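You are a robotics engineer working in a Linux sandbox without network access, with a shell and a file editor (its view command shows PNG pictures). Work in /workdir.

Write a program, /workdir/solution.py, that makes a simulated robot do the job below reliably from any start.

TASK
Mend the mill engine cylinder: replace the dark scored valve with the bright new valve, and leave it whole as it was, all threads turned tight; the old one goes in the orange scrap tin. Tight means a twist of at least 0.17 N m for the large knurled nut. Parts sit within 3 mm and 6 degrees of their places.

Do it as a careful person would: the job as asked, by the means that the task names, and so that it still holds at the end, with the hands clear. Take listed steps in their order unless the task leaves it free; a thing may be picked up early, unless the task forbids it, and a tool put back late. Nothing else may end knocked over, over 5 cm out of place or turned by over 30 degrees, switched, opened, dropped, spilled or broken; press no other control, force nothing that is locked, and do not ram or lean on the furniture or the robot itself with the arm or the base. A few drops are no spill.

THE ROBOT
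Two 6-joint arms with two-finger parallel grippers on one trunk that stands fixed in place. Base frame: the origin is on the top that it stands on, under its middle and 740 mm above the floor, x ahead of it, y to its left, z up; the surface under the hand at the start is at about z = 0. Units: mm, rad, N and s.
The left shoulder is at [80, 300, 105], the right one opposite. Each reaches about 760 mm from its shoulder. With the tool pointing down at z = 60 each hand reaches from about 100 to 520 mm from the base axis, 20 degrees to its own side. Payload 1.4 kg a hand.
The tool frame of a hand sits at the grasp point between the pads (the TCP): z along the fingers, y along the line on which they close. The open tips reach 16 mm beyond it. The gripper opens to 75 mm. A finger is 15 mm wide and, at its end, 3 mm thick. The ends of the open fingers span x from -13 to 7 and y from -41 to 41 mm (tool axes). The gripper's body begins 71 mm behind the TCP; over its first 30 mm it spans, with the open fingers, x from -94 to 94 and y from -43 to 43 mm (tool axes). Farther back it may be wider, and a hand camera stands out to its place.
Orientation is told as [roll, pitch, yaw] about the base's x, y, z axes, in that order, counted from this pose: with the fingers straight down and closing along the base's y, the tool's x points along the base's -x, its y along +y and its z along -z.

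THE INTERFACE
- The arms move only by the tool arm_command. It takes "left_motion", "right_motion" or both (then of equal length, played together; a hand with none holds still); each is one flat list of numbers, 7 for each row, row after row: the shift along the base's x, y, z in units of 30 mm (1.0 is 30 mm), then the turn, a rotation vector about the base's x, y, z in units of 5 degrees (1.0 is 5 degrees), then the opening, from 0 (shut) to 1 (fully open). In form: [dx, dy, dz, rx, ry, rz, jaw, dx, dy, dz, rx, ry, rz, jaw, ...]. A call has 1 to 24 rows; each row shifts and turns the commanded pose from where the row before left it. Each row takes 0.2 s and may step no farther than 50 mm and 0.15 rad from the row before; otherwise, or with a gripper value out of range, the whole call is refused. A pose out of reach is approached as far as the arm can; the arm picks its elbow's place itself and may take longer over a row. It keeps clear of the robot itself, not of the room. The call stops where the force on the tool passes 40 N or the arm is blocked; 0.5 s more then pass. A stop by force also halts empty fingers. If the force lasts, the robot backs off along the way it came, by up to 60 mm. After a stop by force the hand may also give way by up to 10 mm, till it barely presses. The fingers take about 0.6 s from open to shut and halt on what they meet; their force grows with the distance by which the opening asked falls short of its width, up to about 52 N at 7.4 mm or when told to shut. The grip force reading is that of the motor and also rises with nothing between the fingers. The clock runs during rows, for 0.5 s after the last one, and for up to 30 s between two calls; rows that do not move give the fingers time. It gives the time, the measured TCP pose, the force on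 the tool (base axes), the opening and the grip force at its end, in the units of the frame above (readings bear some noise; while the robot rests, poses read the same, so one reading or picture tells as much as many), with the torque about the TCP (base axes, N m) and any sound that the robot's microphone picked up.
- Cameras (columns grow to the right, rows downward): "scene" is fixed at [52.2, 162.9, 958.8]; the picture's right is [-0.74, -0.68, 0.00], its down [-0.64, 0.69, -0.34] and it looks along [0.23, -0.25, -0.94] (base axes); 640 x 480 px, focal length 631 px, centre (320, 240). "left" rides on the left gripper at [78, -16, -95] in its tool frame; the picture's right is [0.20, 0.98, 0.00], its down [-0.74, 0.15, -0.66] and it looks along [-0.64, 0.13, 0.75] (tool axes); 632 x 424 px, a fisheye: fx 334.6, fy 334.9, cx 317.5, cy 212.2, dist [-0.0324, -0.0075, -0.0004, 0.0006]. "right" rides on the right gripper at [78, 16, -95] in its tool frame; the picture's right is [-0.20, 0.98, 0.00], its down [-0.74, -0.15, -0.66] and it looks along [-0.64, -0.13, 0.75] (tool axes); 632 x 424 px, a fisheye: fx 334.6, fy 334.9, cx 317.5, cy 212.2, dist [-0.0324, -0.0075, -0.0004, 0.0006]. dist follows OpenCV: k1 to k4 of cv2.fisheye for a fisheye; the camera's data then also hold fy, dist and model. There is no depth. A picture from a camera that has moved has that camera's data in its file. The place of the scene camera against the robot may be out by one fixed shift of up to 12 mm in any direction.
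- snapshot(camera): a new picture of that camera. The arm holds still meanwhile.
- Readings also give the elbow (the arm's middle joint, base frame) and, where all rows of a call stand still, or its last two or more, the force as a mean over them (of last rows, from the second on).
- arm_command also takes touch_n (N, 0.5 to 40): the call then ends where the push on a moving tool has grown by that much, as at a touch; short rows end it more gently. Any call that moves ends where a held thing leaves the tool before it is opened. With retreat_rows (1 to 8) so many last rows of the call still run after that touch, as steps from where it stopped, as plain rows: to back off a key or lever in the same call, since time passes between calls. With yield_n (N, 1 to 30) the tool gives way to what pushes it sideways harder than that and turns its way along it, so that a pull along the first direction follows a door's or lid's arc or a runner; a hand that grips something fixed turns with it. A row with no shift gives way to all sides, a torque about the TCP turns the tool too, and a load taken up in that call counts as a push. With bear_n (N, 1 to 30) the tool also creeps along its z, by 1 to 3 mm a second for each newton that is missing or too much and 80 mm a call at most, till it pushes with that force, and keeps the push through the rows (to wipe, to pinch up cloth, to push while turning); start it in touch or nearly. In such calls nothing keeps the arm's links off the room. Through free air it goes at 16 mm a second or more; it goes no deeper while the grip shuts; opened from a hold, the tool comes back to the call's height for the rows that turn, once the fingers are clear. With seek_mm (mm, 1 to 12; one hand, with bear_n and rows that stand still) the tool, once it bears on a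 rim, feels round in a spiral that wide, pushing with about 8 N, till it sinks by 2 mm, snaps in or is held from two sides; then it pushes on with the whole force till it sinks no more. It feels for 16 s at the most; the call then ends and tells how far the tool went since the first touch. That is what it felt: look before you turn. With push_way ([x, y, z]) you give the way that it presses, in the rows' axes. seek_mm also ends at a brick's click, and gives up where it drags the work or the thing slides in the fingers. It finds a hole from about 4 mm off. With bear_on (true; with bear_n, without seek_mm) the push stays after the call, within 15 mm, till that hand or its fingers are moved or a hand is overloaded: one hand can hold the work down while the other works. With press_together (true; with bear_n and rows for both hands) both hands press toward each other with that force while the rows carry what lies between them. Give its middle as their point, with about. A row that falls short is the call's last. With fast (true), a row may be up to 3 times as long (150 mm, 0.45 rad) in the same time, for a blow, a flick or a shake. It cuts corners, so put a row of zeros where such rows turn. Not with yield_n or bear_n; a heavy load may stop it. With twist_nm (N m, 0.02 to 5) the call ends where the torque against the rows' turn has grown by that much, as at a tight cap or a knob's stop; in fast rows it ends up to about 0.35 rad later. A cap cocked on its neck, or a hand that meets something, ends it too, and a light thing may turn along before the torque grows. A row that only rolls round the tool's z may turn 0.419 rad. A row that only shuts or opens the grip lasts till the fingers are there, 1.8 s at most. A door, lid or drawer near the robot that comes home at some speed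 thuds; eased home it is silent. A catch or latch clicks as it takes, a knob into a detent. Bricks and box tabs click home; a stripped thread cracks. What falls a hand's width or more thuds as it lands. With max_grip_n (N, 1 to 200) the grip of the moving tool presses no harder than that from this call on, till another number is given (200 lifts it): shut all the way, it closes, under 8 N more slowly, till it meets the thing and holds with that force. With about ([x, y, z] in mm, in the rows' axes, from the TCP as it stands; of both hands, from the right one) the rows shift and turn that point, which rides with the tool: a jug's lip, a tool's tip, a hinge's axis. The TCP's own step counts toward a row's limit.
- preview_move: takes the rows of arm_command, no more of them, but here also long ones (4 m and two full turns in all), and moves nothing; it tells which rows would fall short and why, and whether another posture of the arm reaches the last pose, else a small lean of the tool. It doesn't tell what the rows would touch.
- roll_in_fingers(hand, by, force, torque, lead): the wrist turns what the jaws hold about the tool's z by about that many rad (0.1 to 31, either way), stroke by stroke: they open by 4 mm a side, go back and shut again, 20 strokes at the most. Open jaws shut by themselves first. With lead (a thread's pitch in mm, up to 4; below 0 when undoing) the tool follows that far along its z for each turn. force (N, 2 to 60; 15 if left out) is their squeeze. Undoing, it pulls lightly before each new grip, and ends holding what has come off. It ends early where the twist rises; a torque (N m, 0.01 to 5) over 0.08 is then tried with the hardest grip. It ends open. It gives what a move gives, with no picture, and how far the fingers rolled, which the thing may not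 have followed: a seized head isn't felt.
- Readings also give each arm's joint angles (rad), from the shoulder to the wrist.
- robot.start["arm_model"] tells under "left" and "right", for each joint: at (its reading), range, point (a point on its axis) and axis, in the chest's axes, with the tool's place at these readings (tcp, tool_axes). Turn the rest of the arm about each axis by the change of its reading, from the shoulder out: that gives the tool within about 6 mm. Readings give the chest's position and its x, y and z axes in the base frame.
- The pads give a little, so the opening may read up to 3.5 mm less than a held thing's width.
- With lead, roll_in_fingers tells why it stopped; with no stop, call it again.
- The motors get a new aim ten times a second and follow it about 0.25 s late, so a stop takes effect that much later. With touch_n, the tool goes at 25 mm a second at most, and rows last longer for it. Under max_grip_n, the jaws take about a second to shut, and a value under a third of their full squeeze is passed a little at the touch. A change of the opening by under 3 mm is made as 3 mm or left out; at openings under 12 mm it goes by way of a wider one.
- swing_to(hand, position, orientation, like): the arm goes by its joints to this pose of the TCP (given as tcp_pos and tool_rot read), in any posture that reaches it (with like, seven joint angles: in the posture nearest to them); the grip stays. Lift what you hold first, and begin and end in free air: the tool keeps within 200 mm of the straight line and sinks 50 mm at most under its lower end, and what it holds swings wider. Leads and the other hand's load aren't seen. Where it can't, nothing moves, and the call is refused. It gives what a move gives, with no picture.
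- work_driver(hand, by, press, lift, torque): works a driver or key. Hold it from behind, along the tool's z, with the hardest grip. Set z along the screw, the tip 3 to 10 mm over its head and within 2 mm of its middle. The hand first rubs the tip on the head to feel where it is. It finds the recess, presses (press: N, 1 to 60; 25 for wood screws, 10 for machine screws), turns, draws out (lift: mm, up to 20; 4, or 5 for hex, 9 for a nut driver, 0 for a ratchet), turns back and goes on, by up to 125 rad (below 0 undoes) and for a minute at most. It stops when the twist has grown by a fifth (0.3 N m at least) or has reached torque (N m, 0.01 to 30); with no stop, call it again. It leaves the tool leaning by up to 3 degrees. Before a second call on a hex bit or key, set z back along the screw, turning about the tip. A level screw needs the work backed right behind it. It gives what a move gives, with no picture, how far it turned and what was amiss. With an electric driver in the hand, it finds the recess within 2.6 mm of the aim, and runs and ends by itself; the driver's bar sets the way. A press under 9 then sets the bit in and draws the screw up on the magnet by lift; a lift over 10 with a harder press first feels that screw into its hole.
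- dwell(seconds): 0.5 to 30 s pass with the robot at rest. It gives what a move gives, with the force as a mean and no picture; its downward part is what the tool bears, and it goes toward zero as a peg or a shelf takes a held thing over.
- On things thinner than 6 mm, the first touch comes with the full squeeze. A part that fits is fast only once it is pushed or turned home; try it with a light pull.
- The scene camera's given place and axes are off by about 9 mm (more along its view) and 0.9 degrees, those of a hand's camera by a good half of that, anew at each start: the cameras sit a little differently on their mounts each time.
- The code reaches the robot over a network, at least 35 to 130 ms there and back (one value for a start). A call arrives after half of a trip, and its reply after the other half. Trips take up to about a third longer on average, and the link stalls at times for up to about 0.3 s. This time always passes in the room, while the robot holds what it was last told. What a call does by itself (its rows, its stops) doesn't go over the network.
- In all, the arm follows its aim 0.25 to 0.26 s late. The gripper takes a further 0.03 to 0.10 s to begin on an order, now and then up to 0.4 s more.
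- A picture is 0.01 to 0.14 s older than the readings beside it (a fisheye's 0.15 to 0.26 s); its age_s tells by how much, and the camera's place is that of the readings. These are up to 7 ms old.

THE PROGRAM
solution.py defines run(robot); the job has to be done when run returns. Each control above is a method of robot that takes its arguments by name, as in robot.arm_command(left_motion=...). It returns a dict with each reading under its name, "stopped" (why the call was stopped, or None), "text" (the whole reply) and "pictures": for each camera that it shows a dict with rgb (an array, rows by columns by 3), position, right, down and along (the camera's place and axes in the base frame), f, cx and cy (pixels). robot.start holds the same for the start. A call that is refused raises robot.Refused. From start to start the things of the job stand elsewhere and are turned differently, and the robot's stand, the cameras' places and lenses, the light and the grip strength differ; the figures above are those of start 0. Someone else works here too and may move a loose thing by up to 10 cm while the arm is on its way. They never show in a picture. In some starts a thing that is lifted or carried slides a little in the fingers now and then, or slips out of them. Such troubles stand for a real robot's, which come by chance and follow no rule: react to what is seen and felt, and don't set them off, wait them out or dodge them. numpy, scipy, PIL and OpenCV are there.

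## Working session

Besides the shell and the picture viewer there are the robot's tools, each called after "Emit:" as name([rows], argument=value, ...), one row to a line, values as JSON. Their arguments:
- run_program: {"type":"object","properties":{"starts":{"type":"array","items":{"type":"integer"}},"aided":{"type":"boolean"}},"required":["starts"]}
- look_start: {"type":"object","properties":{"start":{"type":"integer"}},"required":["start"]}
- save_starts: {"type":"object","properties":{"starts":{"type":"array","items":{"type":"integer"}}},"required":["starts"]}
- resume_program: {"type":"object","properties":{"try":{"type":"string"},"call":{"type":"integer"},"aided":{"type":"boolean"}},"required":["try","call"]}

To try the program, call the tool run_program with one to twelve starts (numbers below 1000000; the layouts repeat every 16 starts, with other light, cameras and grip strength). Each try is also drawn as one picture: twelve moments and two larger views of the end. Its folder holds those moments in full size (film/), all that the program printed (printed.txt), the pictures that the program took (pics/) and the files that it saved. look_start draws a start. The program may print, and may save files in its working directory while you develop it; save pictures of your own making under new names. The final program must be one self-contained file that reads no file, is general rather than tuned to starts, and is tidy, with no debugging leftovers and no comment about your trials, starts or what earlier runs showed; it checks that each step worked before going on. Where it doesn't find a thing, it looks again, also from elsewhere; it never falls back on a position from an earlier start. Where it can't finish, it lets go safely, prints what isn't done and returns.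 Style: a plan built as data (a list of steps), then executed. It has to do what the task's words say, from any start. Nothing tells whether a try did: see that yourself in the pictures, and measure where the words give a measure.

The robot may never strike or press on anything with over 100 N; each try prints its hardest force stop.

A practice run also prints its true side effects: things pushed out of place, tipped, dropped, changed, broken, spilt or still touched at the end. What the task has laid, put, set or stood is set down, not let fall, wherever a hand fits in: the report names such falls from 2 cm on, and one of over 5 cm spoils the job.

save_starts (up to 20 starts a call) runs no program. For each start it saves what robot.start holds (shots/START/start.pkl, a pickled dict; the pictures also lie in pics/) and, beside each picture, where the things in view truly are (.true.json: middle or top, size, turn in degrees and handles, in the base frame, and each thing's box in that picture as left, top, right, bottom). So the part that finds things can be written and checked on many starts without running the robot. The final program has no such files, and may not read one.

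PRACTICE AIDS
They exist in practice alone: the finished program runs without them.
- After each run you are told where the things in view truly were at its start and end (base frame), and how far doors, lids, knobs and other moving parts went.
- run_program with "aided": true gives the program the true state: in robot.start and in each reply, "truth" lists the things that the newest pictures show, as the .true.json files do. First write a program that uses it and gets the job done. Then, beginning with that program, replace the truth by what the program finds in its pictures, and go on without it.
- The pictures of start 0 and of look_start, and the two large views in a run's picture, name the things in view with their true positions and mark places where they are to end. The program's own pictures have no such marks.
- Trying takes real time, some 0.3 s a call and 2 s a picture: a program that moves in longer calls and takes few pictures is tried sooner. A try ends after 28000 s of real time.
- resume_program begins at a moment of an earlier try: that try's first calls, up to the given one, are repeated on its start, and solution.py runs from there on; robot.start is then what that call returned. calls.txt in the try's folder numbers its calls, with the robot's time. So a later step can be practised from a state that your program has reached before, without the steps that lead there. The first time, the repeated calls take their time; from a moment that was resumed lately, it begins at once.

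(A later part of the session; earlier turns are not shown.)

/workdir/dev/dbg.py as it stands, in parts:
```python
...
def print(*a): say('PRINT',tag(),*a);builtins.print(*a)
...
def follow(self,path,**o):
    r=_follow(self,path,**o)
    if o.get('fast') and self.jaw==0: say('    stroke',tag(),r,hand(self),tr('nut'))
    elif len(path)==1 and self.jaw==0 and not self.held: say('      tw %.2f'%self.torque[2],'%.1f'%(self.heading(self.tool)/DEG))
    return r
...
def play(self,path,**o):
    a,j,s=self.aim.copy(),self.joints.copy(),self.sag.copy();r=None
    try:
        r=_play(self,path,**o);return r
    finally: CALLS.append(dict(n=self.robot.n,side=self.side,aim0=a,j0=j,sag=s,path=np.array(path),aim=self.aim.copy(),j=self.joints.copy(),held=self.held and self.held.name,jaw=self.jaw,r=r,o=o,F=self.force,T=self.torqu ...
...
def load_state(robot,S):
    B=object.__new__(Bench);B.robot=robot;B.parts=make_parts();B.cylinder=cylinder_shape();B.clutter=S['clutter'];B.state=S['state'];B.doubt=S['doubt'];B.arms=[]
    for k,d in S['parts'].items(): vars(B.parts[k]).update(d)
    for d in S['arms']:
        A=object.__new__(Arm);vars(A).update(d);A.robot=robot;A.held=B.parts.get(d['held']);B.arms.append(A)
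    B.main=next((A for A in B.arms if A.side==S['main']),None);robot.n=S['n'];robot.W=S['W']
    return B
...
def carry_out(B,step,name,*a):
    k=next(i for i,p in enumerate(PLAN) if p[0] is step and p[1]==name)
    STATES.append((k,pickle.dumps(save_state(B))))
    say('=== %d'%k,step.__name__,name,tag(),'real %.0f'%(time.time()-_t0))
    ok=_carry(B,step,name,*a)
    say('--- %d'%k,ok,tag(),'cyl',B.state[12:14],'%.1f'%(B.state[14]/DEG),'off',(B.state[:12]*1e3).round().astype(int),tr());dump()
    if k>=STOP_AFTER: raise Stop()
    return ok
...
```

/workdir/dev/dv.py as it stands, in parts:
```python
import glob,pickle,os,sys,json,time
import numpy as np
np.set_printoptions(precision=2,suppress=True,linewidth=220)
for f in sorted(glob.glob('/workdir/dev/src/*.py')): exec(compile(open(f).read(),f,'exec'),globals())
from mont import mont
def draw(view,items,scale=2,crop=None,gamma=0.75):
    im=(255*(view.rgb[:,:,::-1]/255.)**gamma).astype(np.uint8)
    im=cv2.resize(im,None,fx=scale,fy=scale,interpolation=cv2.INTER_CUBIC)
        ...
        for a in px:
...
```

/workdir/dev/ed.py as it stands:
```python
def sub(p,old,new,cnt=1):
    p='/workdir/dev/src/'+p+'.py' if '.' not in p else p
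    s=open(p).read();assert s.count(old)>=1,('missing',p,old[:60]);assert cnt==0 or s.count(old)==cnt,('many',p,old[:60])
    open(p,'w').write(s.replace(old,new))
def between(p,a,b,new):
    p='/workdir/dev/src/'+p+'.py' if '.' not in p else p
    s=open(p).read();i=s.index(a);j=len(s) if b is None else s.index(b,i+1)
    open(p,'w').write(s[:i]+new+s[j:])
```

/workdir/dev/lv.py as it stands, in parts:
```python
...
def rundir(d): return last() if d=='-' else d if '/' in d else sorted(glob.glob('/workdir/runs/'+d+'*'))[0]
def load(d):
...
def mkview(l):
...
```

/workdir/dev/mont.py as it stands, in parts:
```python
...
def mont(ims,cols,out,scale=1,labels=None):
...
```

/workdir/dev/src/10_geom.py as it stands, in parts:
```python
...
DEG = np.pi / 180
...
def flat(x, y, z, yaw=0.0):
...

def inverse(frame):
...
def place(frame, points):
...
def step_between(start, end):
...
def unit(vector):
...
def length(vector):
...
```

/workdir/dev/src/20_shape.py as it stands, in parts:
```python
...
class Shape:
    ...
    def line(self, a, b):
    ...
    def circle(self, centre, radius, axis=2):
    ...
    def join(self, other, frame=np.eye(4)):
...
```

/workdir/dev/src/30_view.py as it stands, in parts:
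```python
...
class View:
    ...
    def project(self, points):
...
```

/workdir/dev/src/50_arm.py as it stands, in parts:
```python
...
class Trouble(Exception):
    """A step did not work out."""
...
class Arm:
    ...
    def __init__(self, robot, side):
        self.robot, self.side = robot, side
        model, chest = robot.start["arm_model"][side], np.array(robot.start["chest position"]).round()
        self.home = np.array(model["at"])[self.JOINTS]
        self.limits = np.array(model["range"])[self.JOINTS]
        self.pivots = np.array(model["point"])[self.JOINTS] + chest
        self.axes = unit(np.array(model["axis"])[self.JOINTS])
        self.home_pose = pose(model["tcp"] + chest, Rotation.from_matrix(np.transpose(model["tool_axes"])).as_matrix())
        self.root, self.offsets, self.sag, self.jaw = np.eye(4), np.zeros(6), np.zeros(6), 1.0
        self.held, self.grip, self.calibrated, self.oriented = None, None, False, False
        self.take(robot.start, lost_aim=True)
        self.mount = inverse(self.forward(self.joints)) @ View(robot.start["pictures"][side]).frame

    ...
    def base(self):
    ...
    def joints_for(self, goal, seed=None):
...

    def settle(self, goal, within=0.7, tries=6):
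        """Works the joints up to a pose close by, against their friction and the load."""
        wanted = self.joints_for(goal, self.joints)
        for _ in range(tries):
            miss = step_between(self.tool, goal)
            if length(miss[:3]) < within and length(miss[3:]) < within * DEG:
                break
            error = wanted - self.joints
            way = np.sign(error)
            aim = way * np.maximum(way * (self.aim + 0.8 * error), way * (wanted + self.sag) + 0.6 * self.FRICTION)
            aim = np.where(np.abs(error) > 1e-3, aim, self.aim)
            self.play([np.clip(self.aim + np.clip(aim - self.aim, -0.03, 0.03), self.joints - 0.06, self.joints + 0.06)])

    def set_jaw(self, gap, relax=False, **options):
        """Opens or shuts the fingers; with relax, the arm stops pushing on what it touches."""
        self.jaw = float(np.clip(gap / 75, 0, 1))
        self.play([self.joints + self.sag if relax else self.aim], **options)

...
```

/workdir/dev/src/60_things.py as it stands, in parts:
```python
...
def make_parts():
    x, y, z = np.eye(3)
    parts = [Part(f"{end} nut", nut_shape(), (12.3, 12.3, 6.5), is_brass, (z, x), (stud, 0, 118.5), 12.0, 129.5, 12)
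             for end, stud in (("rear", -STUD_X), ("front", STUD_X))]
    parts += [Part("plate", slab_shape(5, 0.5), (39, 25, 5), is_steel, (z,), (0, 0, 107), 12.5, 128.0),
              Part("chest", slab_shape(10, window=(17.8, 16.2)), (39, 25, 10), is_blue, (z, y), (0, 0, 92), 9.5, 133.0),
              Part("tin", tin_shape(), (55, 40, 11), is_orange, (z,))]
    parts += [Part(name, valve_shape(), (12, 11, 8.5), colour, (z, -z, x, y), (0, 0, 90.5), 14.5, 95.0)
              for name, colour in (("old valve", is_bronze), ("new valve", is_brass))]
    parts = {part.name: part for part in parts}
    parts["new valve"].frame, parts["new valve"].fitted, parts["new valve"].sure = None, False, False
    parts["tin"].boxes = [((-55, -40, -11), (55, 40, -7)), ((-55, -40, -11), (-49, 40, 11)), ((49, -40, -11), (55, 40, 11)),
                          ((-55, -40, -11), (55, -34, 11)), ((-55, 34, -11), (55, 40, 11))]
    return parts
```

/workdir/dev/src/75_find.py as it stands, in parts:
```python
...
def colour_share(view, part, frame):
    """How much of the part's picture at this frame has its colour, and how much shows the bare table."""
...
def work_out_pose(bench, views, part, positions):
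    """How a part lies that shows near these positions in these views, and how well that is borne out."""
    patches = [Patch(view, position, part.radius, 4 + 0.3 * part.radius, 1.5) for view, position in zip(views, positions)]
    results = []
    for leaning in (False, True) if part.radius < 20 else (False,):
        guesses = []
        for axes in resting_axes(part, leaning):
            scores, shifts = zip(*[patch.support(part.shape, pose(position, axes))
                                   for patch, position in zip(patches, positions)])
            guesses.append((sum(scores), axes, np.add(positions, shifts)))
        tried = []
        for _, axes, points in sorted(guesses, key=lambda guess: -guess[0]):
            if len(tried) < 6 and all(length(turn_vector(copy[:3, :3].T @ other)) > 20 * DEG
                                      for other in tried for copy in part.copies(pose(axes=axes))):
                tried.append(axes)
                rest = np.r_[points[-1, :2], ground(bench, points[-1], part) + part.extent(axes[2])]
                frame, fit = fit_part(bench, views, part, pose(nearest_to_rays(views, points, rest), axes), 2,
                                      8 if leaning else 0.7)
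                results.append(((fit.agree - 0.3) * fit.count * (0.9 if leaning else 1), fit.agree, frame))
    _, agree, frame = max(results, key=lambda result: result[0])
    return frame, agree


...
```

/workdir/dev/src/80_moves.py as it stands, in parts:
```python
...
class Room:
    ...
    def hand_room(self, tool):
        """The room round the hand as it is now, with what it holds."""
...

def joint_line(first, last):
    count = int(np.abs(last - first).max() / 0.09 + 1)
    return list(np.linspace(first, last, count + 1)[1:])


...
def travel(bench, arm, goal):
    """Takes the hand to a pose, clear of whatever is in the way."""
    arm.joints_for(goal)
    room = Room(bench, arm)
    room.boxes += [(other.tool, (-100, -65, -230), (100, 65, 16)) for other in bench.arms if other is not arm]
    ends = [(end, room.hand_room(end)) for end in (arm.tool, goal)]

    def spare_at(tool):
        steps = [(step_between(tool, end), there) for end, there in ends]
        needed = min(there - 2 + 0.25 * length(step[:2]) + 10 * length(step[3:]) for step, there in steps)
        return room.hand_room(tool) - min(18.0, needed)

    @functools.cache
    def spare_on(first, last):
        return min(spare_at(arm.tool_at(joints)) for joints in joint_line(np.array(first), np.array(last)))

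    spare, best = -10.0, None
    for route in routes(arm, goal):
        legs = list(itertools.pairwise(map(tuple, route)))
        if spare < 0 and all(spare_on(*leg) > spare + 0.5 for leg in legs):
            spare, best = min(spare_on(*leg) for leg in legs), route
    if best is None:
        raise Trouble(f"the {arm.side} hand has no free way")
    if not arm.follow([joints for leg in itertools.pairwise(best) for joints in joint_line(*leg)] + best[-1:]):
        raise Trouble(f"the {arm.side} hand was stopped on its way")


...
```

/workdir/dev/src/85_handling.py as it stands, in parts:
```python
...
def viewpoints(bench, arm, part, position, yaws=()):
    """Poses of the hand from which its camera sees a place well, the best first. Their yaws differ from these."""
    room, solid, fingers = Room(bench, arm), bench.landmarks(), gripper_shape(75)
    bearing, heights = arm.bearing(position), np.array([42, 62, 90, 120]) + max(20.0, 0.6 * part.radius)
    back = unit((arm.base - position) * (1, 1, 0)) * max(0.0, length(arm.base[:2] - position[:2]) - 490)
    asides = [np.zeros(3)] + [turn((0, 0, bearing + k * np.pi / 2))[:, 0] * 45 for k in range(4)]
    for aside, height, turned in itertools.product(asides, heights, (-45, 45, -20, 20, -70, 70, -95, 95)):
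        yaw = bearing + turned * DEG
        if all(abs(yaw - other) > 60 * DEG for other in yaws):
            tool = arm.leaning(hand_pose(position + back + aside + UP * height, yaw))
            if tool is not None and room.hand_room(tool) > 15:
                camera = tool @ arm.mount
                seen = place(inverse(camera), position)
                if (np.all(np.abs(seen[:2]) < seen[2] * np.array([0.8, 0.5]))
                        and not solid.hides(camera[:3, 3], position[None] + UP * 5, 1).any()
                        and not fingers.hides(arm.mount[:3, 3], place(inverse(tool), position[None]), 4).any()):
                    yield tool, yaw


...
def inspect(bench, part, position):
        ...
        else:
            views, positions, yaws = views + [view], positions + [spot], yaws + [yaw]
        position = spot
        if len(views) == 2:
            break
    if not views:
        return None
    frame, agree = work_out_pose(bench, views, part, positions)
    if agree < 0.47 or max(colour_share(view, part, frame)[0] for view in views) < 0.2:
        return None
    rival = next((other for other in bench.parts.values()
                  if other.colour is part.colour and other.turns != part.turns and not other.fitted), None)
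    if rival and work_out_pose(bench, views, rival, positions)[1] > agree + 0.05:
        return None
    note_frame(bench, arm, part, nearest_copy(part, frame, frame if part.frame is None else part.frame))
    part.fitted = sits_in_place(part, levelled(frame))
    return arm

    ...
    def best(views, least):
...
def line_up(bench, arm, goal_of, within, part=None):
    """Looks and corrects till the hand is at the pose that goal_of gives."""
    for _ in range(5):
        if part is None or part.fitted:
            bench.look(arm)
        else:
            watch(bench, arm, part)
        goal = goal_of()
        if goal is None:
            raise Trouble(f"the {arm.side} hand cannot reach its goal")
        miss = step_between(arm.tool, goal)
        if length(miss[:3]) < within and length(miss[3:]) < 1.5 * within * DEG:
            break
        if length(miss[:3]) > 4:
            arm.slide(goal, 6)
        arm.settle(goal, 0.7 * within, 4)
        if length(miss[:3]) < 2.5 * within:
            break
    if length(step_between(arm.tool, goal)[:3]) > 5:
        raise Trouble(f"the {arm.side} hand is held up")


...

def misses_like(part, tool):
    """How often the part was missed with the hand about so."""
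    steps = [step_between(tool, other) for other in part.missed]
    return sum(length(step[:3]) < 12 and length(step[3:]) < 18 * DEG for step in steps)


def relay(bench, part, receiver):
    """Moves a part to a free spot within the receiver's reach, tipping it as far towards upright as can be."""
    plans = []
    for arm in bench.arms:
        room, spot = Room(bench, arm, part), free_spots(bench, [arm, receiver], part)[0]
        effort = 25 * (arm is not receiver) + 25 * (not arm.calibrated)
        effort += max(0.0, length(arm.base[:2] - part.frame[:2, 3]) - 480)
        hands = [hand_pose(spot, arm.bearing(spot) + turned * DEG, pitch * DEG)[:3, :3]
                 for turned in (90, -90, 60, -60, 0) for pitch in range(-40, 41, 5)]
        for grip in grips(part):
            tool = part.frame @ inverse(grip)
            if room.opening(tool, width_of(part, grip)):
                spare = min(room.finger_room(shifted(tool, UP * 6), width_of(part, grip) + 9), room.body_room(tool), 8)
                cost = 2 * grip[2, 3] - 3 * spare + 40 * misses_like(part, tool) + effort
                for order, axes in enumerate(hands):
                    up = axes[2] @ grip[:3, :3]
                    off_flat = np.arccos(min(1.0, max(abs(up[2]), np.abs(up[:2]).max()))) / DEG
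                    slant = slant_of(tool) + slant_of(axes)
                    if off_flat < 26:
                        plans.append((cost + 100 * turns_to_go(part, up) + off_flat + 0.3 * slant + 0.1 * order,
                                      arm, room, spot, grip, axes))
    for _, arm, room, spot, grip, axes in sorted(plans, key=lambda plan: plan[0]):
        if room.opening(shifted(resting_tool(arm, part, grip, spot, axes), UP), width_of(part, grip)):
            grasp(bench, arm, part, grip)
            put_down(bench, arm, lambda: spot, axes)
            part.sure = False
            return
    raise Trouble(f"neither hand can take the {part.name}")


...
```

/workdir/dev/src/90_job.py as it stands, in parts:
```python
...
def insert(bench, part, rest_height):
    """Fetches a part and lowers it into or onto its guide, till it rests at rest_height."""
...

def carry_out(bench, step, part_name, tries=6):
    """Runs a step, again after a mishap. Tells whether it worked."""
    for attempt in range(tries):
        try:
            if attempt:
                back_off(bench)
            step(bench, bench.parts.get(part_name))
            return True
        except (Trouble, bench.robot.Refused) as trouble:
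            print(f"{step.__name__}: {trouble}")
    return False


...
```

```bash
cd /workdir/dev; cat cl.py; python cl.py 014_start79 217 226; sed -n 150,192p ../runs/014_start79/log.txt | cut -c1-230
```

```text
from lv import *
C=pickle.load(open(rundir(sys.argv[1])+'/calls.pkl','rb'));a,b=int(sys.argv[2]),int(sys.argv[3])
np.set_printoptions(precision=0,suppress=True,linewidth=220)
def I(x): return str(np.round(x).astype(int).tolist()).replace(' ','')
for c in C:
    if a<=c['n']<=b:
        by=[x for x in c['by'] if x not in('g','play','follow')][-3:]
        print(c['n'],c['side'][0],'/'.join(by),c['r'],'dAim',I((c['aim']-c['aim0'])*1e3),'dj',I((c['j']-c['j0'])*1e3),'lag',I((c['aim']-c['j'])*1e3),'sag',I(c['sag']*1e3),'F',I(c['F']))
217 l fetch/grasp/slide True dAim [0,-28,147,-142,-19,0] dj [4,-16,127,-131,-11,0] lag [-5,-14,17,-15,-2,-9] sag [-6,-3,3,-4,0,-5] F [1,-1,0]
219 l fetch/grasp/slide True dAim [-5,0,56,-58,1,4] dj [0,0,56,-62,1,2] lag [-10,-14,17,-10,-2,-7] sag [-6,-3,4,-5,0,-5] F [1,-1,1]
221 l grasp/line_up/settle True dAim [-3,0,2,12,0,9] dj [-2,-1,2,5,-1,5] lag [-11,-12,17,-3,-1,-2] sag [-6,-3,5,-4,0,-5] F [0,0,2]
222 l grasp/line_up/settle True dAim [-2,17,0,-8,6,-9] dj [-1,2,5,-4,3,0] lag [-12,3,12,-7,2,-11] sag [-6,-3,5,-4,0,-5] F [1,0,0]
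223 l grasp/line_up/settle True dAim [0,0,-16,8,-7,-1] dj [-3,6,-3,6,-3,-3] lag [-9,-3,-1,-5,-1,-9] sag [-6,-3,5,-4,0,-5] F [-2,0,-3]
224 l grasp/line_up/settle True dAim [8,-12,-1,-8,7,10] dj [5,-3,3,-7,1,5] lag [-6,-12,-5,-7,4,-5] sag [-6,-3,5,-4,0,-5] F [0,-1,-1]
225 l grasp/close_on/set_jaw True dAim [0,0,0,0,0,0] dj [-1,0,-1,0,1,-1] lag [-5,-13,-4,-7,3,-4] sag [-6,-3,5,-4,0,-5] F [0,2,1]
226 l grasp/draw_off/slide True dAim [0,-1,-31,43,0,0] dj [1,5,-11,14,-1,-1] lag [-6,-18,-25,22,4,-3] sag [-6,-3,5,-4,0,-5] F [-1,2,-4]
      look #270 t=347 l 0.51 at [ -0.2   1.1 124.1] moved [-0.1  0.4  0.2]
    line_up #270 t=347 miss [ 0.2 -1.1 -1.6  0.2 -0.  -0.4]
      look #272 t=349 l 0.48 at [ -1.   -0.4 102.8] moved [-1.4  0.1  0.3]
    line_up #274 t=351 miss [-0.4  0.  -0.4 -0.1  0.1 -0.3]
    close_on #275 t=352 RAISED the fingers did not close on the chest
  grasp #275 t=352 RAISED the fingers did not close on the chest
PRINT #275 t=352 take_off: the fingers did not close on the chest
    let_go #276 t=354 l p[  0.5  -0.7 102.1] z[ 0.1 -0.1] yaw0 F[ 0.  0. -1.] Tz0.04 gap45.4/0
      look #280 t=358 l 0.63 at [ -0.2   0.1 161.8] moved [ 2.3  0.3 -0.8]
      look #282 t=359 l 0.66 at [  1.3 -29.7 154.3] moved [-1.5  0.2 -0.3]
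  inspect #282 t=359 chest [ 0.  0. 92.] None [ 0.  0. 92.]/0.0/0.0 TRUE chest[-75,-99,43]/-57/54
   !#285 None ["left hand out of reach, approached as far as the arm can: row 20 (row 20: the arm would meet the robot's body; short by 8.0 mm and 0.052 rad)"]
  inspect #285 t=369 RAISED the left hand was stopped on its way
PRINT #285 t=369 take_off: the left hand was stopped on its way
      look #287 t=371 l 0.63 at [ -5.7  -6.8 156.5] moved [ 1.3 -0.3  0.3]
  inspect #287 t=371 chest [ 0.  0. 92.] None [ 0.  0. 92.]/0.0/0.0 TRUE chest[-76,-99,43]/-58/53
   !#290 None ["left hand out of reach, approached as far as the arm can: row 19 (row 19: the arm would meet the robot's body; short by 6.0 mm and 0.035 rad)"]
  inspect #290 t=380 RAISED the left hand was stopped on its way
PRINT #290 t=380 take_off: the left hand was stopped on its way
      look #292 t=383 l 0.63 at [ -0.7  -0.4 158.1] moved [-0.8  0.5  0. ]
      look #294 t=384 l 0.65 at [  0.9 -29.6 152.6] moved [-0.4 -0.3 -0.5]
  inspect #294 t=384 chest [ 0.  0. 92.] None [ 0.  0. 92.]/0.0/0.0 TRUE chest[-76,-99,43]/-58/53
   !#297 None ["left hand out of reach, approached as far as the arm can: row 20 (row 20: the arm would meet the robot's body; short by 12.0 mm and 0.07 rad)"]
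  inspect #297 t=394 RAISED the left hand was stopped on its way
PRINT #297 t=394 take_off: the left hand was stopped on its way
      look #299 t=397 l 0.64 at [ -4.   -3.9 157.9] moved [ 1.3 -0.1  0.4]
      look #301 t=398 l 0.65 at [ -3.7 -31.3 151.7] moved [-1.2  0.7 -0.3]
      look #303 t=403 l 0.62 at [ -5.7 -30.3 155.7] moved [ 0.8 -1.4  1.4]
   !#304 None ["left hand out of reach, approached as far as the arm can: row 7 (row 7: the arm would meet the robot's body; short by 17.0 mm and 0.035 rad)"]
  inspect #304 t=405 RAISED the left hand was stopped on its way
PRINT #304 t=405 take_off: the left hand was stopped on its way
      look #306 t=409 l 0.63 at [  2.2   0.1 159.7] moved [-0.4  1.1 -0.9]
      look #308 t=410 l 0.66 at [  3.9 -28.1 154.6] moved [-0.5 -0.2 -0.2]
      look #310 t=415 l 0.62 at [  4.2 -28.4 153. ] moved [ 0.3 -0.1  1.4]
   !#311 None ["left hand out of reach, approached as far as the arm can: row 7 (row 7: the arm would meet the robot's body; short by 15.0 mm and 0.035 rad)"]
  inspect #311 t=417 RAISED the left hand was stopped on its way
PRINT #311 t=417 take_off: the left hand was stopped on its way
--- 5 False #311 t=417 cyl [253.3 171.3] -90.5 off [  4  10 -17 -37   8  42   0   0   0   0   0   0] TRUE new[159,-111,9]/29/0 chest[-77,-99,42]/-60/53 plate[-207,-12,17]/57/0 nut[-10,98,19]/-129/0 nut[-119,19,19]/-56/0 old[0,0,91
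=== 13 stand_clear None #311 t=417 real 626
--- 13 True #312 t=420 cyl [253.3 171.3] -90.5 off [  4  10 -17 -37   8  42   0   0   0   0   0   0] TRUE new[159,-111,9]/29/0 chest[-77,-99,42]/-60/53 plate[-207,-12,17]/57/0 nut[-10,98,19]/-129/0 nut[-119,19,19]/-56/0 old[0,0,91
PRINT #312 t=420 Not done: take off the chest; lay the old valve in the tin; seat the new valve; put the chest back; put the plate back; screw the rear nut on tight; screw the front nut on tight; see that the old valve is in the t
```

```bash
cd /workdir/dev; cat > /tmp/fr.py <<'E'
import sys;sys.path.insert(0,'/workdir/dev')
from lv import *
rows=[]
for d in sorted(glob.glob('/workdir/runs/014_*')):
    C=pickle.load(open(d+'/calls.pkl','rb'))
    for p,c in zip(C,C[1:]):
        if 'settle' in c['by'] and c['r'] and 'line_up' in c['by']:
            rows.append(np.array([c['aim']-c['aim0'],c['j']-c['j0'],c['aim0']-c['j0'],c['sag'],p['j']-p['j0'],p['aim']-p['aim0']])*1e3)
R=np.array(rows);print(R.shape)
W=520;img=np.full((2*W,3*W,3),255,np.uint8)
for k in range(6):
    x=R[:,0,k]+R[:,2,k]-R[:,3,k];y=R[:,1,k];o=np.array([(k%3)*W+W//2,(k//3)*W+W//2]);s=9
    for g in range(-25,26,5):
        col=(0,0,0) if g==0 else (220,220,220)
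        cv2.line(img,(o[0]+g*s,o[1]-230),(o[0]+g*s,o[1]+230),col);cv2.line(img,(o[0]-230,o[1]+g*s),(o[0]+230,o[1]+g*s),col)
    for a,b,da in zip(x,y,R[:,0,k]):
        cv2.circle(img,(int(o[0]+np.clip(a,-28,28)*s),int(o[1]-np.clip(b,-28,28)*s)),2,(255,0,0) if abs(da)<0.3 else (0,0,255) if da>0 else (0,150,0),-1)
cv2.imwrite('/tmp/a.png',img)
E
python /tmp/fr.py
```

```text
(1155, 6, 6)
```

View /tmp/a.png

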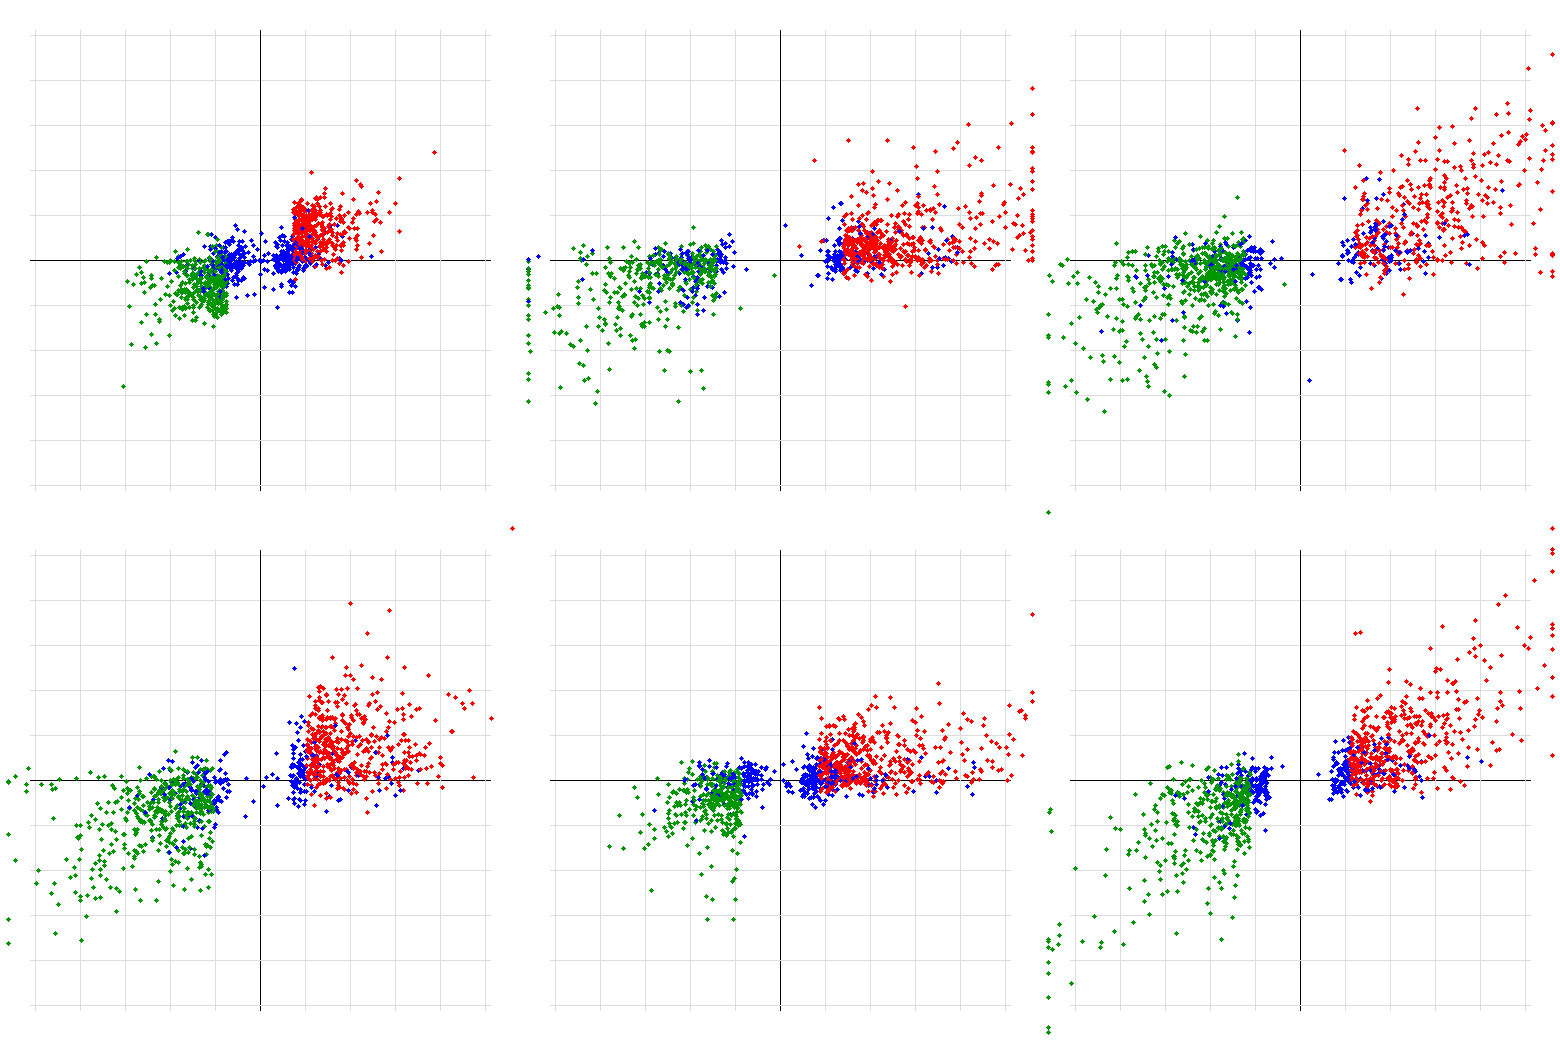

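```bash
cd /workdir/runs; for d in 012_* 013_* 014_*; do grep -n "slipped out" $d/log.txt | grep PRINT | while IFS=: read n rest; do echo "== $d $rest" | cut -c1-130; sed -n "$((n-2)),$((n-1))p" $d/log.txt | cut -c1-110 | grep RAISED | head -1; sed -n "$((n+1)),$((n+14))p" $d/log.txt | grep "inspect" | head -1 | cut -c1-170; done; done
```

```text
== 012_start21 PRINT #238 t=286 take_off: the front nut slipped out of the fingers
  put_down #238 t=286 RAISED the front nut slipped out of the fingers
  inspect #244 t=295 front nut [-117.9   60.    18.5] left [-111.4   55.8   18.5]/60.0/0.0 TRUE nut[-119,-1,19]/-62/0 nut[-111,55,19]/-75/0
== 013_start51 PRINT #375 t=465 put_back: the chest slipped out of the fingers
  insert #375 t=465 RAISED the chest slipped out of the fingers
  inspect #385 t=479 chest [-96.2  89.8  22. ] None [-96.2  89.8 107.9]/29.3/3.8 TRUE chest[-151,116,22]/43/0
== 014_start64 PRINT #230 t=277 take_off: the plate slipped out of the fingers
  grasp #230 t=277 RAISED the plate slipped out of the fingers
  inspect #236 t=285 plate [  0.8  -0.4 107. ] left [  0.6  -0.6 107. ]/-0.0/0.0 TRUE plate[0,0,107]/0/0
== 014_start64 PRINT #447 t=561 put_back: the plate slipped out of the fingers
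  grasp #447 t=561 RAISED the plate slipped out of the fingers
  inspect #454 t=569 plate [-206.6   21.3   17. ] left [-207.5   23.1   17. ]/34.3/0.0 TRUE plate[-207,23,17]/35/0
== 014_start64 PRINT #656 t=777 screw_on: the front nut slipped out of the fingers
  grasp #656 t=777 RAISED the front nut slipped out of the fingers
  inspect #663 t=786 front nut [-119.2   58.6   18.5] left [-115.4   58.6   18.5]/45.0/0.0 TRUE nut[-29,0,118]/-14/0 nut[-115,58,19]/-84/0
== 014_start74 PRINT #215 t=254 take_off: the front nut slipped out of the fingers
  put_down #215 t=254 RAISED the front nut slipped out of the fingers
  inspect #221 t=262 front nut [-119.3   59.2   18.5] left [-112.2   58.1   18.5]/60.0/0.0 TRUE nut[-119,-2,19]/-66/0 nut[-112,58,19]/-91/0
== 014_start75 PRINT #335 t=436 put_back: the new valve slipped out of the fingers
  insert #335 t=436 RAISED the new valve slipped out of the fingers
  inspect #343 t=451 new valve [-71.2  62.   20.5] left [-107.3   88.7   24. ]/50.3/90.0 TRUE new[-108,89,24]/179/90
```

```bash
cd /workdir/dev; cat > /tmp/sl.py <<'E'
import sys;sys.path.insert(0,'/workdir/dev')
from lv import *
for d,n in (('012_start21',238),('013_start51',375),('014_start64',230),('014_start64',447),('014_start64',656),('014_start74',215),('014_start75',335)):
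    try: C=pickle.load(open(rundir(d)+'/calls.pkl','rb'))
    except Exception as e: print(d,e);continue
    i=next(i for i,c in enumerate(C) if c['n']==n);j=i
    while C[j-1]['held']: j-=1
    print(d,n,[('/'.join([x for x in c['by'] if x not in('g','play','follow')][-2:]),len(c['path'])) for c in C[j:i+1]])
E
python /tmp/sl.py; grep -h "" ../runs/014_start64/calls.txt | sed -n 226,232p | cut -c1-200; grep -n "held" ../runs/014_start{64,74,75}/log.txt | awk '{for(i=1;i<=NF;i++) if($i=="held"){s="";for(j=i;j<=NF;j++) s=s" "$j; print $1,$3,s}}' | sed 's/.*start//' | awk 'BEGIN{FS="[][]"}{split($2,a," ");split($4,b," "); if (a[1]>2||a[1]<-2||b[1]>3||b[1]<-3) print}' | head -30
```

```text
012_start21 [Errno 2] No such file or directory: '/workdir/runs/012_start21/calls.pkl'
013_start51 375 [('rise/slide', 5), ('insert/travel', 11)]
014_start64 230 [('draw_off/slide', 3), ('draw_off/settle', 1), ('draw_off/settle', 1), ('draw_off/slide', 3), ('draw_off/settle', 1), ('draw_off/slide', 3), ('draw_off/settle', 1)]
014_start64 447 [('rise/slide', 5)]
014_start64 656 [('rise/slide', 5)]
014_start74 215 [('unscrew/slide', 3), ('put_down/travel', 30)]
014_start75 335 [('rise/slide', 5), ('insert/travel', 14)]
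226 273.9 s arm_command
227 275.1 s arm_command
228 275.9 s arm_command
229 277.0 s arm_command
230 277.4 s arm_command
231 278.7 s arm_command
232 279.9 s arm_command
64/log.txt:123: stopped  held thing left the tool; the commanded pose is now the measured one ['stopped in row 1 (left hand): the held thing left the tool; the commanded pose is now the measured one']
64/log.txt:173: #310  held 0.60 [ 0.2 -0.1 16. ] [-3.1 -0.1]
64/log.txt:175: #312  held 0.64 [ 0.2 -0.1 15.7] [-3.2 -0.1]
64/log.txt:273: stopped  held thing left the tool; the commanded pose is now the measured one ['stopped in row 5 (left hand): the held thing left the tool; the commanded pose is now the measured one']
64/log.txt:413: stopped  held thing left the tool; the commanded pose is now the measured one ['stopped in row 5 (left hand): the held thing left the tool; the commanded pose is now the measured one']
74/log.txt:113: stopped  held thing left the tool; the commanded pose is now the measured one ['heard: thud', 'stopped in row 3 (left hand): the held thing left the tool; the commanded pose is now the measured one']
74/log.txt:167: #307  held 0.54 [-0.3 0. 15.8] [-3.8 0.3]
74/log.txt:169: #309  held 0.71 [ 0.8 -0. 16. ] [4.3 0.2]
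75/log.txt:210: #334  held 0.69 [-9.4 0.1 19.4] [-4.5 -0.2]
75/log.txt:212: stopped  held thing left the tool; the commanded pose is now the measured one ['stopped in row 9 (left hand): the held thing left the tool; the commanded pose is now the measured one']
75/log.txt:233: #359  held 0.50 [-0.8 -0. 15.9] [-49.5 -0.1]
75/log.txt:235: #361  held 0.85 [ 0.2 -0.2 14.7] [-49.1 0. ]
75/log.txt:274: #416  held 0.72 [-9.2 0.1 18.1] [-4.5 -0.6]
75/log.txt:276: #418  held 0.64 [-8.7 -0. 18.3] [-4.6 -0.6]
75/log.txt:277: #420  held 0.70 [-8.6 -0. 18.3] [-4.7 -0.6]
75/log.txt:278: #425  held 0.68 [-8.6 -0.1 18.3] [-4.7 -0.6]
75/log.txt:279: #430  held 0.61 [-8.5 0.1 18. ] [-4.8 -0.6]
75/log.txt:280: #434  held 0.65 [-8.3 0. 18.1] [-4.8 -0.6]
75/log.txt:283: #442  held -1.00 [-8.3 0. 18.1] [-4.8 -0.6]
75/log.txt:329: #510  held 0.72 [ 2.2 -0. 12. ] [ 0.5 -0.5]
75/log.txt:330: #512  held 0.70 [ 2.2 -0. 11.9] [ 0.5 -0.5]
75/log.txt:331: #517  held 0.71 [ 2.2 -0. 11.9] [ 0.4 -0.5]
75/log.txt:334: #524  held -1.00 [ 2.2 -0. 11.9] [ 0.4 -0.5]
```

```bash
cd /workdir/dev; cp -r src old/src_014; cat > /tmp/e.py <<'E'
import sys;sys.path.insert(0,'/workdir/dev')
from ed import *
sub('60_things','(0, 0, 107), 12.5, 128.0)','(0, 0, 107), 14.5, 128.0)')
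between('50_arm','    def settle(','    def set_jaw(','''    def settle(self, goal, within, tries=10):
        """Works the joints up to a pose close by, against their friction and the load. Each try allows a bit more."""
        wanted = self.joints_for(goal, self.joints)
        for allowed in within * (1 + 0.2 * np.arange(tries)):
            miss = step_between(self.tool, goal)
            if length(miss[:3]) < allowed and length(miss[3:]) < allowed * DEG:
                break
            error = wanted - self.joints
            way = np.sign(error)
            aim = way * np.maximum(way * (self.aim + 0.8 * error), way * (wanted + self.sag) + 0.6 * self.FRICTION)
            change = np.where(np.abs(error) > 1e-3, np.clip(aim - self.aim, -0.03, 0.03), 0)
            self.play([np.clip(self.aim + change, self.joints - 0.05, self.joints + 0.05)])

''')
sub('85_handling','arm.settle(goal, 0.7 * within, 4)','arm.settle(goal, 0.7 * within)')
sub('85_handling','''        if length(miss[:3]) < 2.5 * within:
            break
    if length(step_between(arm.tool, goal)[:3]) > 5:''','''        if length(miss[:3]) < 2.5 * within:
            break
    if length(step_between(arm.tool, goal)[:3]) > 2 + 1.5 * within:''')
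sub('85_handling','''    back = unit((arm.base - position) * (1, 1, 0)) * max(0.0, length(arm.base[:2] - position[:2]) - 490)
''','''    away = length(arm.base[:2] - position[:2])
    back = unit((arm.base - position) * (1, 1, 0)) * (away - np.clip(away, 140, 490))
''')
sub('85_handling','''            if tool is not None and room.hand_room(tool) > 15:''','''            if tool is not None and room.hand_room(tool) > 15 and not count_alike(tool, arm.barred):''')
sub('85_handling','''    if agree < 0.47 or max(colour_share(view, part, frame)[0] for view in views) < 0.2:
        return None''','''    share = max(colour_share(view, part, frame)[0] for view in views)
    if share < 0.2 or agree < 0.52 - 0.25 * min(share, 0.6):
        return None''')
between('85_handling','def misses_like(','def relay(','')
sub('85_handling','misses_like(part, tool)','count_alike(tool, part.missed + arm.barred)',2)
sub('80_moves','''def joint_line(first, last):
    count = int(np.abs(last - first).max() / 0.09 + 1)''','''def count_alike(tool, others):
    """How many of these poses are about the same as this one."""
    steps = [step_between(tool, other) for other in others]
    return sum(length(step[:3]) < 12 and length(step[3:]) < 18 * DEG for step in steps)


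def joint_line(first, last, pace=0.09):
    count = int(np.abs(last - first).max() / pace + 1)''')
sub('80_moves','''    if best is None:
        raise Trouble(f"the {arm.side} hand has no free way")
    if not arm.follow([joints for leg in itertools.pairwise(best) for joints in joint_line(*leg)] + best[-1:]):
        raise Trouble(f"the {arm.side} hand was stopped on its way")
''','''    pace = np.array([0.05] * 5 + [0.1]) if arm.held else 0.09
    if best is None or not arm.follow([joints for leg in itertools.pairwise(best)
                                       for joints in joint_line(*leg, pace)] + best[-1:]):
        arm.barred.append(goal)
        raise Trouble(f"the {arm.side} hand has no free way")
''')
sub('80_moves','count = int(np.abs(last - first).max() / pace + 1)','count = int(np.abs((last - first) / pace).max() + 1)')
sub('50_arm','self.held, self.grip, self.calibrated, self.oriented = None, None, False, False','self.held, self.grip, self.calibrated, self.oriented, self.barred = None, None, False, False, []')
sub('75_find','''    for leaning in (False, True) if part.radius < 20 else (False,):''','''    for leaning in (False, True) if part.seat is not None else (False,):''')
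sub('90_job','def carry_out(bench, step, part_name, tries=6):','def carry_out(bench, step, part_name, tries=8):')
sub('dbg.py',"A.held=B.parts.get(d['held']);","A.held=B.parts.get(d['held']);vars(A).setdefault('barred',[]);") if 0 else None
E
python /tmp/e.py; sed -i "s/A.held=B.parts.get(d\['held'\]);/A.held=B.parts.get(d['held']);vars(A).setdefault('barred',[]);/" dbg.py; grep -n "work_out_pose" ../runs/014_*/log.txt ../runs/013_*/log.txt | awk '{print $NF}' | sort -n | tr '\n' ' '
```

```text
0.29 0.34 0.35 0.37 0.37 0.38 0.39 0.42 0.42 0.42 0.43 0.43 0.43 0.44 0.44 0.44 0.44 0.45 0.45 0.45 0.45 0.45 0.45 0.45 0.45 0.45 0.46 0.46 0.46 0.46 0.46 0.46 0.47 0.47 0.47 0.47 0.47 0.47 0.48 0.48 0.48 0.48 0.49 0.49 0.50 0.50 0.50 0.50 0.51 0.52 0.52 0.52 0.52 0.52 0.52 0.53 0.53 0.54 0.54 0.54 0.54 0.54 0.55 0.55 0.55 0.55 0.56 0.56 0.56 0.56 0.56 0.56 0.57 0.57 0.57 0.57 0.57 0.58 0.58 0.58 0.58 0.59 0.59 0.59 0.59 0.59 0.60 0.60 0.61 0.61 0.61 0.62 0.62 0.62 0.62 0.63 0.63 0.63 0.66 0.66 0.69 0.69 0.70 0.72 0.74 0.74 0.75 0.82 0.86 0.86 0.86 0.87 0.88 0.89 0.90 0.90 0.90 0.90 0.90 0.90 0.91 0.91 0.91 0.91 0.92 0.92 0.92 0.93 0.93 0.93 0.94 0.94 0.94 0.94 0.94 0.94 0.95 0.95 0.95 
```

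```bash
cd /workdir/dev; cat > insp.py <<'E'
import sys,re,glob,numpy as np
for d in sorted(sum([glob.glob('/workdir/runs/'+a+'*') for a in sys.argv[1:]],[])):
    W=[]
    for l in open(d+'/log.txt'):
        if l.startswith('    work_out_pose'):
            m=re.search(r'\[([^\]]*)\]/(\S+)/(\S+) (\S+)(.*)',l);W.append((np.array(m[1].split(),float),float(m[2]),float(m[3]),float(m[4]),m[5]))
        elif l.startswith('  inspect') and 'RAISED' not in l:
            if W:
                name=re.search(r't=\d+ (.*?) \[',l)[1];T=re.findall(r'\w+\[(-?\d+),(-?\d+),(-?\d+)\]/(-?\d+)/(\w+)',l.split('TRUE')[-1]) if 'TRUE' in l else []
                e=min([(np.linalg.norm(np.array(t[:3],float)-W[0][0]),t) for t in T],default=(-1,None))
                acc=' left ' in l or ' right ' in l
                if W[0][3]<0.6 or not acc or e[0]>5: print(d[-11:],l.split()[1],name,'OK ' if acc else 'rej',[w[3] for w in W],W[0][4],'err %.0f'%e[0],'yaw %.0f tilt %.0f'%W[0][1:3],e[1] and e[1][3:])
            W=[]
E
python insp.py 013 014 | awk '!s[$1 $3 $4 $5]++' | cut -c1-120
```

```text
013_start48 #261 tin OK  [0.92]  err 6 yaw 0 tilt 1 ('0', '0')
013_start48 #304 new valve OK  [0.59, 0.55]  err 1 yaw 156 tilt 1 ('156', '0')
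013_start48 #375 new valve rej [0.35]  err 416 yaw 88 tilt 179 ('-102', '0')
013_start51 #915 tin OK  [0.94]  err 7 yaw -0 tilt 1 ('0', '0')
013_start51 #934 old valve OK  [0.58]  err 16 yaw 37 tilt 1 ('37', '0')
013_start52 #315 new valve OK  [0.56, 0.46]  err 1 yaw 58 tilt 6 ('57', '0')
013_start52 #805 old valve OK  [0.57]  err 1 yaw 38 tilt 2 ('37', '0')
013_start53 #374 new valve rej [0.44]  err 1 yaw 142 tilt 2 ('-38', '0')
013_start53 #410 new valve OK  [0.47, 0.48]  err 1 yaw 142 tilt 0 ('-38', '0')
013_start53 #953 tin OK  [0.94]  err 6 yaw -0 tilt 1 ('0', '0')
013_start55 #283 tin OK  [0.91]  err 5 yaw -0 tilt 1 ('0', '0')
013_start55 #342 new valve OK  [0.56, 0.43]  err 1 yaw 73 tilt 90 ('-107', '90')
013_start55 #1406 tin OK  [0.92]  err 11 yaw -0 tilt 1 ('0', '0')
013_start56 #810 tin OK  [0.94]  err 6 yaw -0 tilt 1 ('0', '0')
013_start56 #829 old valve OK  [0.59]  err 0 yaw 37 tilt 1 ('37', '0')
013_start58 #314 new valve OK  [0.54, 0.47]  err 1 yaw 140 tilt 0 ('140', '0')
013_start59 #309 new valve OK  [0.69, 0.57]  err 6 yaw -56 tilt 107 ('-9', '0')
013_start59 #335 new valve rej [0.49, 0.61]  err 3 yaw 170 tilt 0 ('-9', '0')
013_start59 #807 tin OK  [0.95]  err 8 yaw -0 tilt 1 ('0', '0')
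013_start59 #813 old valve OK  [0.56]  err 1 yaw 25 tilt 0 ('25', '0')
013_start60 #265 tin OK  [0.94]  err 6 yaw -0 tilt 1 ('0', '0')
013_start60 #308 new valve rej [0.54, 0.66]  err 2 yaw 74 tilt 1 ('73', '0')
013_start60 #346 new valve OK  [0.54, 0.48]  err 2 yaw 74 tilt 1 ('73', '0')
013_start60 #1034 tin OK  [0.92]  err 7 yaw -0 tilt 1 ('0', '0')
013_start60 #1053 old valve OK  [0.59]  err 3 yaw 35 tilt 1 ('35', '0')
013_start61 #275 tin OK  [0.94]  err 6 yaw -0 tilt 1 ('0', '0')
013_start61 #321 new valve OK  [0.55, 0.58]  err 0 yaw 168 tilt 1 ('168', '0')
014_start62 #281 tin OK  [0.95]  err 6 yaw 87 tilt 1 ('87', '0')
014_start64 #364 new valve OK  [0.58, 0.53]  err 2 yaw 142 tilt 0 ('-39', '0')
014_start71 #298 new valve OK  [0.56, 0.52]  err 3 yaw 101 tilt 179 ('101', '180')
014_start71 #358 new valve rej [0.5, 0.59]  err 1 yaw 73 tilt 0 ('-107', '0')
014_start71 #801 tin OK  [0.93]  err 7 yaw -0 tilt 1 ('0', '0')
014_start74 #319 new valve rej [0.45]  err 0 yaw 141 tilt 1 ('140', '0')
014_start74 #486 new valve OK  [0.47, 0.44]  err 2 yaw 141 tilt 0 ('140', '0')
014_start74 #984 old valve OK  [0.54]  err 1 yaw 39 tilt 1 ('39', '0')
014_start75 #256 tin OK  [0.89]  err 7 yaw 0 tilt 1 ('0', '0')
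014_start75 #288 new valve OK  [0.52, 0.55]  err 0 yaw 171 tilt 0 ('-9', '0')
014_start75 #371 new valve rej [0.52, 0.74]  err 4 yaw 172 tilt 0 ('-8', '0')
```

```bash
cd /workdir/dev; cat dv.py | head -40; cat > /tmp/v.py <<'E'
import sys;sys.path.insert(0,'/workdir/dev')
from lv import *
ims=[];lab=[]
for d,n,name in (('014_start75',371,'new'),('014_start74',319,'new'),('014_start71',358,'new'),('013_start59',309,'new'),('013_start60',308,'new'),('013_start53',374,'new'),('014_start74',221,'nut'),('014_start64',663,'nut')):
    L=load(d);S=[l for l in L if l['n']<=n and 'tool' in l][-2:]
    T0=next(t for l in L if l['truth'] for t in l['truth'] if t['name']=='blue mill cylinder');W=inverse(flat(*T0['centre'][:2],0,T0['yaw']*DEG))
    for l in S:
        v=mkview(l);c=[place(W,t['centre']) for t in l['truth'] if 'centre' in t and ('new' in t['name'] if name=='new' else 'nut' in t['name'])]
        c=min(c,key=lambda c:length(c-l['tool'][:3,3]));p=v.project(c).round().astype(int)
        im=cv2.copyMakeBorder(v.rgb,80,80,80,80,cv2.BORDER_CONSTANT)[p[1]+35:p[1]+125,p[0]+35:p[0]+125]
        ims.append(cv2.resize(im[:,:,::-1],None,fx=4,fy=4,interpolation=cv2.INTER_CUBIC));lab.append(d[-2:]+' %d'%l['n'])
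mont(ims,4,'/tmp/a.png',1,lab)
E
python /tmp/v.py
```

```text
import glob,pickle,os,sys,json,time
import numpy as np
np.set_printoptions(precision=2,suppress=True,linewidth=220)
for f in sorted(glob.glob('/workdir/dev/src/*.py')): exec(compile(open(f).read(),f,'exec'),globals())
from mont import mont
def draw(view,items,scale=2,crop=None,gamma=0.75):
    im=(255*(view.rgb[:,:,::-1]/255.)**gamma).astype(np.uint8)
    im=cv2.resize(im,None,fx=scale,fy=scale,interpolation=cv2.INTER_CUBIC)
    cols=[(0,0,255),(0,255,0),(255,0,255),(255,255,0),(0,255,255),(255,0,0)]
    for k,px in enumerate(items):
        for a in px:
            x,y=((a+.5)*scale).astype(int);im[max(y-1,0):max(y+1,0),max(x-1,0):max(x+1,0)]=cols[k%6]
    if crop is not None:
        x0,y0,x1,y1=[int(max(0,c)*scale) for c in crop];im=im[y0:y1,x0:x1]
    return im
def epx(view,shape,fc,covers=()): return view.pixels(place(fc,view.edges(shape,fc,covers)[0]))
def truth(s,name):
    return [t for t in json.load(open(f'/workdir/shots/{s}/pics/000_scene.true.json'))['things'] if t['name']==name and 'centre' in t]Traceback (most recent call last):
  File "/tmp/v.py", line 11, in <module>
    ims.append(cv2.resize(im[:,:,::-1],None,fx=4,fy=4,interpolation=cv2.INTER_CUBIC));lab.append(d[-2:]+' %d'%l['n'])
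               ~~~~~~~~~~^^^^^^^^^^^^^^^^^^^^^^^^^^^^^^^^^^^^^^^^^^^^^^^^^^^^^^^^^^^
cv2.error: OpenCV(4.12.0) /io/opencv/modules/imgproc/src/resize.cpp:4208: error: (-215:Assertion failed) !ssize.empty() in function 'resize'
```

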